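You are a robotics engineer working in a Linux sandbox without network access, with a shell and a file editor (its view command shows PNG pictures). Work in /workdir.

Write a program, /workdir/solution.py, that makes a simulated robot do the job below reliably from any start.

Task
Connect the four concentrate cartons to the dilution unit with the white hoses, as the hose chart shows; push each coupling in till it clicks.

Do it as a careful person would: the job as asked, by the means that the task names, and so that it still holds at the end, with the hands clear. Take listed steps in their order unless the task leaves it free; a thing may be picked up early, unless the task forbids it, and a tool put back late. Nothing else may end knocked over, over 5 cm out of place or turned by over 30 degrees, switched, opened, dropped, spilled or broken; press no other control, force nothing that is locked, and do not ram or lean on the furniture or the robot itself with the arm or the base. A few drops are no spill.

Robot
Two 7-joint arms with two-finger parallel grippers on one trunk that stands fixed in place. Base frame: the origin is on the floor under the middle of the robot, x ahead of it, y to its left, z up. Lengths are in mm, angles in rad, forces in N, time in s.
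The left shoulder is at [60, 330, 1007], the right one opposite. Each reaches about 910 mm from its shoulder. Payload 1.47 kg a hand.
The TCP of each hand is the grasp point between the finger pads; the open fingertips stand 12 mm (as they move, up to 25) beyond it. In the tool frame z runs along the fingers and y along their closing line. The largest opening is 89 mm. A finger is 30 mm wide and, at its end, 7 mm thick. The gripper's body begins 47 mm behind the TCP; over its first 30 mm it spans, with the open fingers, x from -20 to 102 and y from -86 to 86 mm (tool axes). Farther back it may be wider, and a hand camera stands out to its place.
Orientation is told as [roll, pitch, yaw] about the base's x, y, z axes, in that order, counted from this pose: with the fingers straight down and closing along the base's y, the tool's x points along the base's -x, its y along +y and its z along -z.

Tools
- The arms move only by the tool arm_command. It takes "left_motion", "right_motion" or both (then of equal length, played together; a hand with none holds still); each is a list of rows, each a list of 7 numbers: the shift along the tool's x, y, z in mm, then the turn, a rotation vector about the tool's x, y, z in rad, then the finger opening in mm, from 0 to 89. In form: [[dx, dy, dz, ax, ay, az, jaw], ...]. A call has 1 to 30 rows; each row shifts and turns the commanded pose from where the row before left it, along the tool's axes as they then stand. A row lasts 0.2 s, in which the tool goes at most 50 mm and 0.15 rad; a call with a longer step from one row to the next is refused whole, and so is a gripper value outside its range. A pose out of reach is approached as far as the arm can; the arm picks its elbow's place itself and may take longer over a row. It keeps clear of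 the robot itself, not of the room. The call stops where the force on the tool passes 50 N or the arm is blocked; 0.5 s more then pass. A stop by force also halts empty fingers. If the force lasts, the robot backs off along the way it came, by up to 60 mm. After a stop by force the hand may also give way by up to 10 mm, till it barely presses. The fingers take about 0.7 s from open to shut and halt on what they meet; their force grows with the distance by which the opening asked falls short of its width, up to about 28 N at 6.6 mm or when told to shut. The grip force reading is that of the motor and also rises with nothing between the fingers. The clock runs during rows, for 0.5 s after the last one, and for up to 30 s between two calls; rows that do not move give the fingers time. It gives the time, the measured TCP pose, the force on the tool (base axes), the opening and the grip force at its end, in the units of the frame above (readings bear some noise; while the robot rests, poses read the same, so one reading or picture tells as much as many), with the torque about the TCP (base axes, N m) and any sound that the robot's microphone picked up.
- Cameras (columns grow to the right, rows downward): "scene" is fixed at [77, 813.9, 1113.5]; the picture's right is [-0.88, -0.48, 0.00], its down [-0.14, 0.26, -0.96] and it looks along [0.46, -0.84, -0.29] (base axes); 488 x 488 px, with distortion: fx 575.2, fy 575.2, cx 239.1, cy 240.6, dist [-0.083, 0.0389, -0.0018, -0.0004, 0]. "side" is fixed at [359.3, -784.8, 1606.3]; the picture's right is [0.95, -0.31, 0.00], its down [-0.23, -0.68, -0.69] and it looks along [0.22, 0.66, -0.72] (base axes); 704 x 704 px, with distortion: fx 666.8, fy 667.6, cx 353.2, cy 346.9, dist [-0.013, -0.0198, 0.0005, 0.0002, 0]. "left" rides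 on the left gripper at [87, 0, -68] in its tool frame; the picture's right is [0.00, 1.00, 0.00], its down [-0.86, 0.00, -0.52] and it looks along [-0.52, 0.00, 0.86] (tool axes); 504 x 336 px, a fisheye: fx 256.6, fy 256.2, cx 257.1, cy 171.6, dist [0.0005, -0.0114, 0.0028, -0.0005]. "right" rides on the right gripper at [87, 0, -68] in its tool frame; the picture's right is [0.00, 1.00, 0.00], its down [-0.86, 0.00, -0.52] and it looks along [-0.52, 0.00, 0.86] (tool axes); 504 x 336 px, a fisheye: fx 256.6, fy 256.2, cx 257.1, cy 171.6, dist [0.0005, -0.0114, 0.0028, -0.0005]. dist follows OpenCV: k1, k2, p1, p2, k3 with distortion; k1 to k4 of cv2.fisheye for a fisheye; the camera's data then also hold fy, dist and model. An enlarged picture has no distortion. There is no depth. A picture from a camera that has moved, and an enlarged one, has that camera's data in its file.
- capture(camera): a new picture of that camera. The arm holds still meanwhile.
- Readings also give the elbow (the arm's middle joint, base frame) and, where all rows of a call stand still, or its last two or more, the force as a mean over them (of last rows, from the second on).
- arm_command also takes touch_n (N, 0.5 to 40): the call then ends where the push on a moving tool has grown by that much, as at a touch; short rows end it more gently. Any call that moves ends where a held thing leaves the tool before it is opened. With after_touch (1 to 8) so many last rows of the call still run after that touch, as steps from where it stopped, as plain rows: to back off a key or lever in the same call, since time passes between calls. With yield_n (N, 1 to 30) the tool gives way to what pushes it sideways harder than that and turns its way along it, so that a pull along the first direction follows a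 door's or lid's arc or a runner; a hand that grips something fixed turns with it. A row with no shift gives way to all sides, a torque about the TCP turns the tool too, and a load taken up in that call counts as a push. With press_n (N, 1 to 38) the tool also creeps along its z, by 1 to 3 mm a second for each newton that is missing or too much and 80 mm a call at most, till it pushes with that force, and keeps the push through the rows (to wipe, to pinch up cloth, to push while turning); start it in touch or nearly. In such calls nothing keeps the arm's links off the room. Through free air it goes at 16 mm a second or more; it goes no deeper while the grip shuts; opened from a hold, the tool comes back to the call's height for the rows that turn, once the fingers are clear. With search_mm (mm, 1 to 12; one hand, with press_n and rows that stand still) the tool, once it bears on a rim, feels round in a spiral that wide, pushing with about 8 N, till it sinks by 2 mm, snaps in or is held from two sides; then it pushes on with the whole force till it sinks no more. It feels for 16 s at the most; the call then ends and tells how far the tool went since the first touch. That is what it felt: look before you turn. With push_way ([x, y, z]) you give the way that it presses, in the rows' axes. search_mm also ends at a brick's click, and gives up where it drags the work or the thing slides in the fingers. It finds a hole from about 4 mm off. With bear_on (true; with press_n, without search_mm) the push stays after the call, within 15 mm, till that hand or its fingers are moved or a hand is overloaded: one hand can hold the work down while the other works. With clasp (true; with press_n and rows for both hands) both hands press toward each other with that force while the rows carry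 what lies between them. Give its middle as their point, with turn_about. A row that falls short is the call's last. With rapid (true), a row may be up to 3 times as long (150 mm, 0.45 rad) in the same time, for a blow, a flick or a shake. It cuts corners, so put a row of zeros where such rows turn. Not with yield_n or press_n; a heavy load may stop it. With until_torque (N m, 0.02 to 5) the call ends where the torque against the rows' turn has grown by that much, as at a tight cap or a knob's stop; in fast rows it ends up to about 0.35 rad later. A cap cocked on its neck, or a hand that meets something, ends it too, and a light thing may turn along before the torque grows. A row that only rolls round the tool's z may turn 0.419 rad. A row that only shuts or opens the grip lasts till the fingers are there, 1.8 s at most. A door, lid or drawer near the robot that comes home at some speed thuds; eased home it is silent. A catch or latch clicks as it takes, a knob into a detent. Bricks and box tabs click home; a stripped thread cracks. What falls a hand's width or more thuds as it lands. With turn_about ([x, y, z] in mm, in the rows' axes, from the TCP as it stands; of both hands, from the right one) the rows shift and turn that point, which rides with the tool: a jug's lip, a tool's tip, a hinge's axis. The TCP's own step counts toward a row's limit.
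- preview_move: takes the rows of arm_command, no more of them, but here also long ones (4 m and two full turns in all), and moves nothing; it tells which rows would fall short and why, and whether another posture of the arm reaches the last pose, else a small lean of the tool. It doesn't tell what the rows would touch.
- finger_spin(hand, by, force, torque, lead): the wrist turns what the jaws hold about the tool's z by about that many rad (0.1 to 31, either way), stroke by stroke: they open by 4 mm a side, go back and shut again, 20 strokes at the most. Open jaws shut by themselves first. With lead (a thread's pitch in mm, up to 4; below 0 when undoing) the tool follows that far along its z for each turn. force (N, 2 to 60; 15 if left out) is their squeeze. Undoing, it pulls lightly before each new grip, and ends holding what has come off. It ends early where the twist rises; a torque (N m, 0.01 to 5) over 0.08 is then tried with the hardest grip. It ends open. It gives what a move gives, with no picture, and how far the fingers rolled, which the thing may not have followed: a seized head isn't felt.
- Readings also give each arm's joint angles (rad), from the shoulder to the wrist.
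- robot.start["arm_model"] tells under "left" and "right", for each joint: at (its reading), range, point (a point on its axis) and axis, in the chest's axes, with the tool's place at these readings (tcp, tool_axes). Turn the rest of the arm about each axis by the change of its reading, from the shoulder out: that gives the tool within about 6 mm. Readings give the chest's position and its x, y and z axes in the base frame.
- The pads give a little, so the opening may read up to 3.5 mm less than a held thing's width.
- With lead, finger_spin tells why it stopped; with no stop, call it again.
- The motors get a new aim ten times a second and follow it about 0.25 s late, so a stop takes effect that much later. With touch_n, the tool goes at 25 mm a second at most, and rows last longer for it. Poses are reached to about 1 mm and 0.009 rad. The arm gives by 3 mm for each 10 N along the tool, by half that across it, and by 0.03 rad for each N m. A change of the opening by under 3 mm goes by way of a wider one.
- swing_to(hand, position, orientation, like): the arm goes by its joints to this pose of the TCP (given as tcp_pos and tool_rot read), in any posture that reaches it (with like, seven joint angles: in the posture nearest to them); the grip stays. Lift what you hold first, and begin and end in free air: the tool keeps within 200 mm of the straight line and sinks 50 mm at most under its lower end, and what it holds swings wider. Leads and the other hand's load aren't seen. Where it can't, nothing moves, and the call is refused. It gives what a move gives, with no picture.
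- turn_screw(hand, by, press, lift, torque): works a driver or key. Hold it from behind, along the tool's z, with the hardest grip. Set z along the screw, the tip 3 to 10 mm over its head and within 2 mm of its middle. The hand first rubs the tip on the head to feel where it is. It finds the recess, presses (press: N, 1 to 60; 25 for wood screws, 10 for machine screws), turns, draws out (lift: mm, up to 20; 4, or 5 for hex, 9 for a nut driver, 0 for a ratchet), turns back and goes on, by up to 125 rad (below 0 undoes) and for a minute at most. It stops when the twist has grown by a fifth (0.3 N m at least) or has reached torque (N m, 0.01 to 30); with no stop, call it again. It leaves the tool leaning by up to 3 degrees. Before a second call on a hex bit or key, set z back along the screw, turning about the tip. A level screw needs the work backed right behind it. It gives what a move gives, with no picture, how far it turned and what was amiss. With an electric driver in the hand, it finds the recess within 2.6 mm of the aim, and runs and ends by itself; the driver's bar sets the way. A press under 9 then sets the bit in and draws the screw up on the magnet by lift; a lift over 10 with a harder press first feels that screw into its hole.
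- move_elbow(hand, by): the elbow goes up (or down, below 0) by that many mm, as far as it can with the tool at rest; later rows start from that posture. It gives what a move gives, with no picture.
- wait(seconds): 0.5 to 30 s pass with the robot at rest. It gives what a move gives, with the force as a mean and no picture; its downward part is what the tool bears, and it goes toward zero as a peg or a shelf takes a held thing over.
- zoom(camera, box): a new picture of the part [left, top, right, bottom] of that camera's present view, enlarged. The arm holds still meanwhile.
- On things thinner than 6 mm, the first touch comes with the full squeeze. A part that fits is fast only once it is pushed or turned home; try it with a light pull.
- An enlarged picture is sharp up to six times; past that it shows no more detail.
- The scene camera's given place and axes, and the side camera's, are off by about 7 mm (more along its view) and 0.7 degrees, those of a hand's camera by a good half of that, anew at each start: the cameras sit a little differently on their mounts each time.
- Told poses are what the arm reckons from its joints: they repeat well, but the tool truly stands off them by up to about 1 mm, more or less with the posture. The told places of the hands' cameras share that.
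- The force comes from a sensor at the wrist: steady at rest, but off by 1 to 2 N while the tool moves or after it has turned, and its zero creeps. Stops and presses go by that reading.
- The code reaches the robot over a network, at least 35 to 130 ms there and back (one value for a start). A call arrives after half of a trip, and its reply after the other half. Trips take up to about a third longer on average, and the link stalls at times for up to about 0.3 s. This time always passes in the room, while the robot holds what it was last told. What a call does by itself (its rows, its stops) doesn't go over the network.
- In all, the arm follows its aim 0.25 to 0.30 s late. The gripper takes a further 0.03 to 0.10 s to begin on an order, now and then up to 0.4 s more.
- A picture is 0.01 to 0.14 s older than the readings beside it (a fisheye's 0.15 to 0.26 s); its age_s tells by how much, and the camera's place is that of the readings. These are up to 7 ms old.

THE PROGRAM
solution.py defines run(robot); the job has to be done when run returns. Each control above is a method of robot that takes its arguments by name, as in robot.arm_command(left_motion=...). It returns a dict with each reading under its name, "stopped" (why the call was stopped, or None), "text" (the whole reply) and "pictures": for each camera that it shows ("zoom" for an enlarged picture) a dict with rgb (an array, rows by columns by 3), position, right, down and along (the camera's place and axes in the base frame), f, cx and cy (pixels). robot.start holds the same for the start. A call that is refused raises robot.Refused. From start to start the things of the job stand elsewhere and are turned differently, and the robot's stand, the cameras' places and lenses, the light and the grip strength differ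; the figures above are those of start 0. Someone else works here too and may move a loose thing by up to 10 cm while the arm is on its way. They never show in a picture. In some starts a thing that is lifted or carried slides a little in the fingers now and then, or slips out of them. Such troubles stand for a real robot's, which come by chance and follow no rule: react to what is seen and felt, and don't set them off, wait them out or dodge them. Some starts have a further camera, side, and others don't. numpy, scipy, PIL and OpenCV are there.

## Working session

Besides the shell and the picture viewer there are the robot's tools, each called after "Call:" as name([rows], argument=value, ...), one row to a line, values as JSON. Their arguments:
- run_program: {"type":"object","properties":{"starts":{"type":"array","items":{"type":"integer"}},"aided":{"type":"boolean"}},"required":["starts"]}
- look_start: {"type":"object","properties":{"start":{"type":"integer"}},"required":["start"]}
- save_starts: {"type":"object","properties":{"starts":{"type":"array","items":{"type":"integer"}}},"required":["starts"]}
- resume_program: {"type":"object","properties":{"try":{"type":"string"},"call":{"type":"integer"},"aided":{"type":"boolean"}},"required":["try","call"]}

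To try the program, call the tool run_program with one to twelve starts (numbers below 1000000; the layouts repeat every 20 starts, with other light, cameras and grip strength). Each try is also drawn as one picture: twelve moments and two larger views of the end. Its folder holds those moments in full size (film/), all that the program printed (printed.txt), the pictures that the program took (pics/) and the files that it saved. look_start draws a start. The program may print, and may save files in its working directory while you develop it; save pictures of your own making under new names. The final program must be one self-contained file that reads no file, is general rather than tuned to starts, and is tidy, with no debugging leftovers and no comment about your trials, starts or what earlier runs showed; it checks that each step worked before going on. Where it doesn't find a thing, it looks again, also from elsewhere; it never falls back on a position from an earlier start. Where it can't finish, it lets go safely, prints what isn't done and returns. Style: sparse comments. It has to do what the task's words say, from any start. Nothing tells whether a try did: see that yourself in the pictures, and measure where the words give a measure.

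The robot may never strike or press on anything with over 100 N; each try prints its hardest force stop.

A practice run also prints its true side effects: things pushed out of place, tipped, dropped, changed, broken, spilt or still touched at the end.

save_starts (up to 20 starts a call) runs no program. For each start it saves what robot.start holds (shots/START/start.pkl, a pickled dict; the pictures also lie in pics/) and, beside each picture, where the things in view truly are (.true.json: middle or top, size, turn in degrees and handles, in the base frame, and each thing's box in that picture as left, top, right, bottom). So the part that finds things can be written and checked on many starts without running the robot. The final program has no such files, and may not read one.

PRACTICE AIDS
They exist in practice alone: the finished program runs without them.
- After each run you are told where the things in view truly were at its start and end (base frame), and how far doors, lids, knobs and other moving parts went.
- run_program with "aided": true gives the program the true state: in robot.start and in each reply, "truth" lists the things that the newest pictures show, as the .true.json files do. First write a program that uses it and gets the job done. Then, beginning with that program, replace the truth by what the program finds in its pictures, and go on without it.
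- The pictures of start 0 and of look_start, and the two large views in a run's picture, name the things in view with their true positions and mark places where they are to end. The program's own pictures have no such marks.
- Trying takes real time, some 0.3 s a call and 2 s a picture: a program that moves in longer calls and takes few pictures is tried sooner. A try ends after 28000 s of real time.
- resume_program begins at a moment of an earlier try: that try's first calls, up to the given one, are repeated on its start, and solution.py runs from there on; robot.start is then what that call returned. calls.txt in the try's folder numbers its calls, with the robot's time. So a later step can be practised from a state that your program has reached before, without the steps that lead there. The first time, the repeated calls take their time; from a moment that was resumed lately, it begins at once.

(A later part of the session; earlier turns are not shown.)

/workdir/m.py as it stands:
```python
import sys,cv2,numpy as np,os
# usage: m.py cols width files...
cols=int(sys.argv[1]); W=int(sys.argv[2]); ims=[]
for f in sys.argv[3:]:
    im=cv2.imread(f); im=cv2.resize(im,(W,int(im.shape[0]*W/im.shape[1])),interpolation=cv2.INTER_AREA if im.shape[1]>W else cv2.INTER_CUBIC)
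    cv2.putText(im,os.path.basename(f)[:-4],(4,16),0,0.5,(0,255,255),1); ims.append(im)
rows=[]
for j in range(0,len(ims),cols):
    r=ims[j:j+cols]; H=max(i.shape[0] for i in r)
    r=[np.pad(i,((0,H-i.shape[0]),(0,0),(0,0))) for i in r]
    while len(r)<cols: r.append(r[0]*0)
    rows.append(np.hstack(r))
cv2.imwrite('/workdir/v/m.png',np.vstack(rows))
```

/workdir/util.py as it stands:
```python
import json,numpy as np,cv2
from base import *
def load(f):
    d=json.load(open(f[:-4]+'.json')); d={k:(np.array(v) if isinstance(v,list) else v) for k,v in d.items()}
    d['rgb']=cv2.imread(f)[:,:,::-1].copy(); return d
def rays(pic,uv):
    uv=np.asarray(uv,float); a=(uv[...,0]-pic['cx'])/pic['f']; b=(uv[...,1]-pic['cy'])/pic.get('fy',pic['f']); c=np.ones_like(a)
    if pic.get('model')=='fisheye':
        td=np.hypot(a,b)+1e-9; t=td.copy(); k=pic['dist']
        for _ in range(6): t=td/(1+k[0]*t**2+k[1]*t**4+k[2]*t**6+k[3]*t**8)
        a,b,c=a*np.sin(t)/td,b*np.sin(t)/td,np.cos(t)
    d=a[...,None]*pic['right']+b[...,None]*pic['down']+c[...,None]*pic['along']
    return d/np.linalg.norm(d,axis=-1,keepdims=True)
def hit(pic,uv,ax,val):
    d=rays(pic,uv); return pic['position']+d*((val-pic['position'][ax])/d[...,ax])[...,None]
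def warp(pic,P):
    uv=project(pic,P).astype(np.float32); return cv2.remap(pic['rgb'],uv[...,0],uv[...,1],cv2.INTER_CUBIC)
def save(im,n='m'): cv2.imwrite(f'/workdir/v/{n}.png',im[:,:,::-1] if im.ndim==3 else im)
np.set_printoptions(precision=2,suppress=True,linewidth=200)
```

```bash
cd /workdir; p=runs/005_start0/pics; cat runs/005_start0/printed.txt | cut -c1-420 | head -17; python3 m.py 5 390 $(ls $p/*.png | tail -5)
```

```text
90.0 left [596.0, -40.7, 774.6] [0.0, -0.199, 0.564] F [-0.1, -0.2, -0.6] w 27.6 0.1 {}
91.4 left [596.7, -41.3, 759.1] [0.002, -0.197, 0.553] F [0.0, 0.0, 0.1] w 27.6 0.0 {}
92.7 left [596.7, -41.3, 759.4] [0.0, -0.199, 0.555] F [0.0, -0.1, 0.0] w 14.9 28.0 {}
95.6 left [611.9, 57.0, 807.0] [0.003, -0.199, 0.0] F [0.2, 0.2, 0.5] w 14.9 27.9 {}
STOP stopped in row 7 (left hand): the force on the tool changed by as much as was asked; the commanded pose now lies on the row's line, as far along as the tool got
97.8 left [619.3, 55.9, 806.6] [0.003, -0.2, 0.0] F [-0.4, -0.1, -0.4] w 14.9 27.6 {}
107.3 left [634.0, 51.2, 807.7] [0.014, -0.161, 0.002] F [-1.7, 0.0, -0.1] w 14.9 28.2 {'the left tool went since the first touch': [14.4, -4.6, 0.7], 'heard': 'snap'}
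    [('orange', [644.0, 51.0, 786.0], -89.0, 89), ('orange', [644.0, -132.0, 786.0], -91.0, 90), ('red co', [702.0, 52.0, 813.0], -90.0, 0)]
108.4 left [634.0, 51.2, 807.7] [0.014, -0.161, 0.002] F [-0.5, -0.2, -0.5] w 14.9 28.6 {}
109.7 left [633.9, 51.2, 807.7] [0.014, -0.161, 0.002] F [-0.1, 0.1, 0.0] w 14.9 28.2 {}
    [('orange', [644.0, 51.0, 786.0], -89.0, 89), ('orange', [644.0, -132.0, 786.0], -91.0, 90), ('red co', [702.0, 52.0, 813.0], -90.0, 0)]
111.6 left [634.4, 51.1, 807.4] [0.017, -0.148, 0.002] F [0.4, 0.3, -1.1] w 14.9 28.0 {}
    [('orange', [644.0, 51.0, 786.0], -89.0, 90), ('orange', [644.0, -132.0, 786.0], -91.0, 90), ('red co', [702.0, 52.0, 813.0], -90.0, 0)]
113.5 left [634.3, 51.0, 806.9] [0.016, -0.155, 0.004] F [-0.5, 0.5, -0.9] w 14.9 26.9 {}
    [('orange', [644.0, 51.0, 786.0], -90.0, 91), ('orange', [644.0, -132.0, 786.0], -91.0, 90), ('red co', [702.0, 52.0, 813.0], -90.0, 0)]
115.7 left [634.6, 51.0, 806.7] [0.017, -0.15, 0.005] F [-0.7, 0.5, -0.7] w 14.9 28.3 {}
    [('orange', [644.0, 51.0, 786.0], -90.0, 91), ('orange', [644.0, -132.0, 786.0], -91.0, 90), ('red co', [702.0, 52.0, 813.0], -90.0, 0)]
```

View /workdir/v/m.png

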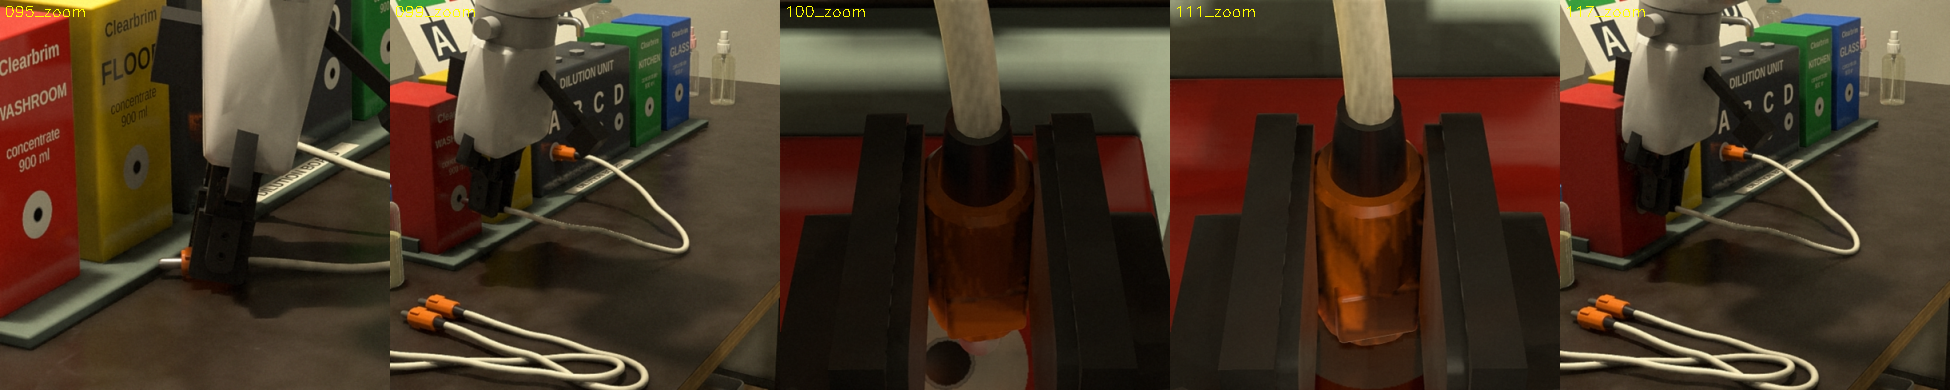

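```bash
cd /workdir; mkdir -p src; cat > src/a_head.py <<'E'
"""Connects the four concentrate cartons to the dilution unit as the hose chart shows."""
import itertools
from dataclasses import dataclass

import cv2
import numpy as np
from scipy import ndimage
from scipy.optimize import least_squares
from scipy.spatial import cKDTree
from scipy.spatial.transform import Rotation

HANDS = ("right", "left")
UP = np.array([0.0, 0.0, 1.0])

# Sizes of the parts in mm. Sockets are counted from left to right along the board.
SOCKETS = np.array([262.0, 166.0, 78.0, 26.0, -26.0, -78.0, -166.0, -262.0])
CARTONS, INLETS = (0, 1, 6, 7), (2, 3, 4, 5)
SOCKET_HEIGHT, RING_RADIUS, HOLE_RADIUS = 55.0, 11.7, 3.9
BOARD_LIP, BOARD_HALF = 27.0, 310.0
# Places along a coupling's axis, from its middle.
RELIEF_END, BODY_REAR, BODY_FRONT, STEM_TIP = -25.5, -15.5, 11.5, 25.5
BODY_RADIUS, HOSE_RADIUS, HOSE_LENGTH = 7.5, 2.75, 380.0
FINGER_REACH, FINGER_HALF = 25.2, 14.5


class Trouble(Exception):
    """A step did not work out; the caller may look again and retry."""


def unit(v):
    return v / np.linalg.norm(v, axis=-1, keepdims=True)


def heading(yaw):
    return np.array([np.cos(yaw), np.sin(yaw), 0.0])


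def leftward(yaw):
    return heading(yaw + np.pi / 2)


def wrap(angle):
    return (angle + np.pi) % (2 * np.pi) - np.pi


def rotation_of(rpy):
    return Rotation.from_euler("xyz", rpy).as_matrix() @ np.diag([-1.0, 1.0, -1.0])


def leaning(yaw, lean):
    """Tool axes with the fingers down, their tips swung by `lean` toward `yaw`."""
    return rotation_of([0.0, -lean, yaw])


def blur(image, sigma):
    return cv2.GaussianBlur(image, (0, 0), sigma)


def disc(radius):
    return cv2.getStructuringElement(cv2.MORPH_ELLIPSE, (2 * radius + 1,) * 2)


class View:
    """A hand camera's picture; `mount` corrects the camera's told place and axes."""

    def __init__(self, picture, mount=np.zeros(6)):
        self.picture = picture
        self.rgb = np.asarray(picture["rgb"])
        told = unit(np.array([picture[k] for k in ("right", "down", "along")], float)).T
        self.position = np.asarray(picture["position"], float) + told @ mount[:3]
        self.axes = told @ Rotation.from_rotvec(mount[3:]).as_matrix()
        self.focal = np.array([picture["f"], picture.get("fy", picture["f"])])
        self.centre = np.array([picture["cx"], picture["cy"]])
        self.fisheye = picture["dist"] if picture.get("model") == "fisheye" else None
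        self.size = np.array(self.rgb.shape[1::-1])

    def stretch(self, angle):
        return np.polyval([*self.fisheye[::-1], 1.0], angle * angle)

    def project(self, points):
        local = (np.asarray(points, float) - self.position) @ self.axes
        if self.fisheye is None:
            scale = 1 / np.maximum(local[..., 2], 1e-3)
        else:
            radius = np.hypot(local[..., 0], local[..., 1]) + 1e-9
            angle = np.arctan2(radius, local[..., 2])
            scale = angle * self.stretch(np.minimum(angle, 1.3)) / radius
        return local[..., :2] * scale[..., None] * self.focal + self.centre

    def rays(self, pixels):
        flat = (np.asarray(pixels, float) - self.centre) / self.focal
        if self.fisheye is not None:
            angle = bent = np.linalg.norm(flat, axis=-1, keepdims=True) + 1e-9
            for _ in range(5):
                angle = bent / self.stretch(angle)
            flat = flat * np.tan(angle) / bent
        return unit(flat @ self.axes[:, :2].T + self.axes[:, 2])

    def on_plane(self, pixels, point, normal=UP):
        rays = self.rays(pixels)
        return self.position + rays * ((point - self.position) @ normal / (rays @ normal))[..., None]

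    def sees(self, points, margin=2):
        pixels = self.project(points)
        return np.all((pixels > margin) & (pixels < self.size - 1 - margin), axis=-1)

    def sample(self, grid):
        """Colours at a rows x columns x 3 array of places; black outside the picture."""
        pixels = np.clip(self.project(grid), -9, 9999).astype(np.float32)
        return cv2.remap(self.rgb.astype(np.float32), pixels[..., 0], pixels[..., 1], cv2.INTER_LINEAR)


E
cat > src/b_board.py <<'E'
# ---------------------------------------------------------------- board and chart

@dataclass
class Board:
    """The sockets' face: its middle at table height and the way that couplings go in."""
    foot: np.ndarray
    yaw: float

    @property
    def inward(self):
        return heading(self.yaw)

    @property
    def table(self):
        return self.foot[2]

    def place(self, out, left, height):
        out, left, height = (np.asarray(v, float)[..., None] for v in (out, left, height))
        return self.foot - out * self.inward + left * leftward(self.yaw) + height * UP

    def local(self, points):
        return (points - self.foot) @ np.array([-self.inward, leftward(self.yaw), UP]).T

    def socket(self, index):
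        return self.place(0, SOCKETS[index], SOCKET_HEIGHT)


def ring_candidates(view):
    """Pixels that are dark, with a bright ring round them and dark again outside."""
    pale = np.log(blur(view.rgb.min(axis=2).astype(np.float32), 0.5) + 12)
    best = np.zeros_like(pale)
    size = pale.shape[::-1]

    def around(radius, squash):
        return np.array([cv2.warpAffine(pale, np.float32([[1, 0, radius * np.cos(a)],
                                                          [0, 1, radius * squash * np.sin(a)]]), size)
                         for a in np.arange(12) * np.pi / 6])

    for radius, squash in itertools.product((2.8, 3.5, 4.5, 6.0, 8.0), (0.65, 0.9)):
        ring = around(radius, squash).min(axis=0)
        outside = np.sort(around(2.1 * radius, squash), axis=0)[-3]
        best = np.maximum(best, ring - np.maximum(pale, outside))
    rows, cols = np.nonzero((best == cv2.dilate(best, disc(5))) & (best > 0.12))
    order = np.argsort(-best[rows, cols])[:20]
    return np.stack([cols[order], rows[order]], axis=1).astype(float)


def find_board(view):
    """Matches the level row of sockets to the rings in a picture; None if it isn't there."""
    pixels = ring_candidates(view)
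    rays = view.rays(pixels)
    slopes = [ray / -ray[2] for ray in rays if ray[2] < -0.15]
    best, best_score = None, 4.5
    for a, b in itertools.permutations(slopes, 2):
        yaw = np.arctan2(b[0] - a[0], a[1] - b[1])
        if abs(yaw) > 0.8:
            continue
        for i, j in itertools.combinations(range(8), 2):
            drop = (SOCKETS[i] - SOCKETS[j]) / np.linalg.norm(a - b)
            if j - i < 4 or not 60 < drop < 650:
                continue
            board = Board(view.position + drop * a - SOCKETS[i] * leftward(yaw) - SOCKET_HEIGHT * UP, yaw)
            misses = cKDTree(pixels).query(view.project(board.socket(slice(None))))[0]
            score = np.exp(-(misses / 3.5) ** 2).sum()
            if score > best_score:
                best, best_score = board, score
    return best


def spot_rings(view, board, slack=10.0):
    """The pixel of each free socket that shows within `slack` mm of where it is expected."""
    step = 0.5
    span = np.arange(-15, 15.1, step)
    radius = np.hypot(*np.meshgrid(span, span))
    pattern = blur(((radius > HOLE_RADIUS) & (radius < RING_RADIUS)).astype(np.float32), 1.2)
    across, upward = np.meshgrid(*[np.arange(-15 - slack, 15.1 + slack, step)] * 2)
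    found = {}
    for index, left in enumerate(SOCKETS):
        sight = unit(board.socket(index) - view.position)
        if not view.sees(board.socket(index), 12) or sight @ board.inward < 0.45:
            continue
        patch = view.sample(board.place(0, left + across, SOCKET_HEIGHT + upward)).min(axis=2)
        match = cv2.matchTemplate(patch, pattern, cv2.TM_CCOEFF_NORMED)
        row, col = np.unravel_index(match.argmax(), match.shape)
        if match.max() < 0.85 or min(row, col) < 1 or max(row, col) > len(match) - 2:
            continue
        shift = [step * (at + 0.5 * (a - c) / (a - 2 * b + c)) - slack for at, (a, b, c) in
                 ((col, match[row, col - 1:col + 2]), (row, match[row - 1:row + 2, col]))]
        found[index] = view.project(board.place(0, left + shift[0], SOCKET_HEIGHT + shift[1]))
    return found


def fit_mount(sightings, board):
    """Fits a camera's mount and the board to (picture, rings) pairs taken from several poses."""
    spread = np.array([4.0, 4.0, 6.0, 0.008, 0.008, 0.008])

    def misses(x):
        guess = Board(x[6:9], x[9])
        parts = [(View(picture, x[:6]).project(guess.socket(list(rings))) - list(rings.values())).ravel()
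                 for picture, rings in sightings if rings]
        return np.concatenate(parts + [0.4 * x[:6] / spread])

    fit = least_squares(misses, np.r_[np.zeros(6), board.foot, board.yaw], loss="soft_l1", f_scale=0.5,
                        x_scale=np.r_[spread, 4, 4, 4, 0.01])
    return fit.x[:6], Board(fit.x[6:9], fit.x[9]), np.sqrt(np.mean(fit.fun ** 2))


E
cat > src/e_arms.py <<'E'
# ---------------------------------------------------------------- moving and looking

class Arms:
    """Moves the hands through poses in the base frame and takes their pictures."""

    def __init__(self, robot):
        self.robot = robot
        self.state = robot.wait(seconds=0.5)
        self.jaw = {hand: self.width(hand) for hand in HANDS}
        self.mount = {hand: np.zeros(6) for hand in HANDS}
        self.clicks = 0

    def position(self, hand):
        return np.array(self.state[hand + "_tcp_pos"], float)

    def axes(self, hand):
        return rotation_of(self.state[hand + "_tool_rot"])

    def width(self, hand):
        return float(self.state[hand + "_width"])

    def force(self, hand):
        return np.array(self.state[hand + "_wrist_force"], float)

    def command(self, hand, steps, **options):
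        rows = [[*map(float, step), float(self.jaw[hand])] for step in steps]
        self.state = self.robot.arm_command(**{hand + "_motion": rows}, **options)
        self.clicks += any(word in str(self.state.get("heard", "")) for word in ("snap", "click"))
        return self.state["stopped"]

    def steps(self, hand, poses, pace):
        position, axes = self.position(hand), self.axes(hand)
        steps = []
        for goal, goal_axes in poses:
            turn = Rotation.from_matrix(axes.T @ goal_axes).as_rotvec()
            count = int(max(np.linalg.norm(goal - position) / pace, np.linalg.norm(turn) / 0.14)) + 1
            for _ in range(count):
                steps.append(np.r_[axes.T @ (goal - position), turn] / count)
                axes = axes @ Rotation.from_rotvec(turn / count).as_matrix()
            position = goal
        return steps

    def move(self, hand, *poses, pace=45.0, jaw=None):
        """Goes through (position, axes) poses at `pace` mm a row and comes to rest at the last."""
        if jaw is not None:
            self.jaw[hand] = jaw
        steps = self.steps(hand, poses, pace) + [np.zeros(6)]
        for first in range(0, len(steps), 30):
            stopped = self.command(hand, steps[first:first + 30])
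            if stopped:
                raise Trouble(stopped)
        if np.linalg.norm(self.position(hand) - poses[-1][0]) > 12:
            raise Trouble(f"the {hand} hand fell short of its goal")

    def feel(self, hand, goal, force, pace=4.0):
        """Goes straight toward `goal`; True if it met something on the way."""
        steps = self.steps(hand, [(goal, self.axes(hand))], pace)
        return any(self.command(hand, steps[first:first + 30], touch_n=force)
                   for first in range(0, len(steps), 30))

    def grip(self, hand, jaw):
        self.jaw[hand] = jaw
        self.command(hand, [np.zeros(6)])

    def look(self, hand):
        return View(self.robot.capture(camera=hand)["pictures"][hand], self.mount[hand])

    def zoom(self, hand, box):
        reply = self.robot.zoom(camera=hand, box=[int(v) for v in box])
        return View(reply["pictures"]["zoom"], self.mount[hand])


E
cat > e1.py <<'E'
import pickle
def run(robot):
    A=Arms(robot); D={}
    A.move('left',(np.array([380,380,1120.]),leaning(0,0)))
    A.move('right',(np.array([400,-270,1060.]),leaning(0,0.75)))
    v=A.look('right'); D['over']=v.picture
    D['chart']=A.zoom('right',[150,100,350,300]).picture
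    b=find_board(v); print(b)
    for hand,s0,y0 in (('right',0,0),('left',200,-0.3)):
        S=[]
        for out,left,h,yaw,lean in ((200,0,170,0,0.85),(130,-90,130,0.55,0.45),(80,0,130,0,0.2),(130,90,130,-0.55,0.45)):
            A.move(hand,(b.place(out,left*(1 if hand=='right' else .6)+s0,h),leaning(b.yaw+yaw+y0,lean)))
            v=A.look(hand); S.append((v.picture,spot_rings(v,b,16)))
        A.mount[hand],b,err=fit_mount(S,b); print(A.mount[hand].round(3),b.foot.round(1),round(b.yaw,3),round(err,2),[len(s[1]) for s in S])
        D[hand]=S; D[hand+'_mount']=A.mount[hand]; D[hand+'_board']=(b.foot,b.yaw)
        if hand=='right': A.move('right',(np.array([350,-480,1050.]),leaning(0,0)))
    D['survey']=[]
    for out,left in ((150,340),(230,540)):
        A.move('left',(b.place(out,left,330),leaning(0,-0.3)))
        v=A.look('left'); px=v.project(b.place([-80,-80,400,400],[250,680,250,680],0))
        lo=np.maximum(px.min(0),0); hi=np.minimum(px.max(0),v.size)
        D['survey'].append((v.picture,A.zoom('left',[*lo,*hi]).picture))
        pickle.dump(D,open('data.pkl','wb'))
E
cat src/a_head.py src/b_board.py src/e_arms.py e1.py > solution.py
cat > t.py <<'E'
from util import load
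from solution import *
import time
v=View(load('runs/002_start0/pics/008_right.png')); t=time.time(); b=find_board(v); print(b,time.time()-t); r=spot_rings(v,b); print(r); 
v2=View(load('runs/002_start0/pics/010_right.png'))
print(fit_mount([(v.picture,r),(v2.picture,spot_rings(v2,b))],b))
for i in range(20):
    print(i,find_board(View(pickle.load(open(f'shots/{i}/start.pkl','rb'))['pictures']['right'])),end='; ')
E
python3 t.py
```

```text
Board(foot=array([ 649.61, -209.51,  731.35]), yaw=np.float64(0.0025034839184783844)) 0.42907166481018066
{0: array([439.47, 191.98]), 1: array([383.09, 194.19]), 2: array([315.95, 195.82]), 3: array([271.2 , 196.23]), 4: array([225.61, 196.17]), 5: array([181.82, 195.61]), 6: array([117.57, 193.84])}
(array([ 0.04,  1.66,  3.52, -0.01,  0.  ,  0.  ]), Board(foot=array([ 653.65, -208.17,  733.01]), yaw=np.float64(0.0027805020052327797)), np.float64(0.09548127572085235))
0 Board(foot=array([ 648.73, -212.33,  733.56]), yaw=np.float64(0.0017501942713331704)); 1 Board(foot=array([ 657.76, -265.67,  734.25]), yaw=np.float64(0.007908112905358868)); 2 Board(foot=array([ 594.53, -242.01,  738.65]), yaw=np.float64(-0.02975506098800542)); 3 Board(foot=array([ 650.89, -160.73,  733.42]), yaw=np.float64(-0.00044277722885099137)); 4 Board(foot=array([ 645.77, -160.98,  727.99]), yaw=np.float64(-0.010750874520754917)); 5 Board(foot=array([ 705.97, -312.09,  727.09]), yaw=np.float64(-0.008426893198062094)); 6 Board(foot=array([ 598.35, -278.66,  728.77]), yaw=np.float64(-0.025693383840992103)); 7 Board(foot=array([ 703.5 , -312.99,  728.86]), yaw=np.float64(-0.0005718049594994367)); 8 Board(foot=array([ 607.75, -261.26,  729.21]), yaw=np.float64(-0.0034662915768356502)); 9 Board(foot=array([ 657.11, -161.83,  724.51]), yaw=np.float64(0.00839056291456457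)); 10 Board(foot=array([ 566.03, -292.38,  733.19]), yaw=np.float64(0.01284582929877573)); 11 Board(foot=array([ 555.47, -313.78,  728.7 ]), yaw=np.float64(0.007264701982201914)); 12 Board(foot=array([ 702.48, -210.21,  730.35]), yaw=np.float64(-0.003971725823125458)); 13 Board(foot=array([ 653.17, -290.12,  736.35]), yaw=np.float64(0.052074263961930246)); 14 Board(foot=array([ 651.18, -311.93,  733.58]), yaw=np.float64(0.011612401737507431)); 15 Board(foot=array([ 560.76, -259.11,  723.86]), yaw=np.float64(-0.0026120847715496486)); 16 Board(foot=array([ 703.5 , -307.42,  725.71]), yaw=np.float64(-0.015000113780811087)); 17 Board(foot=array([ 612.57, -363.29,  735.12]), yaw=np.float64(0.006679880358040507)); 18 Board(foot=array([ 652.46, -338.16,  735.28]), yaw=np.float64(0.03795180292013581)); 19 Board(foot=array([ 606.35, -309.45,  726.89]), yaw=np.float64(0.011146325638489264)); 
```

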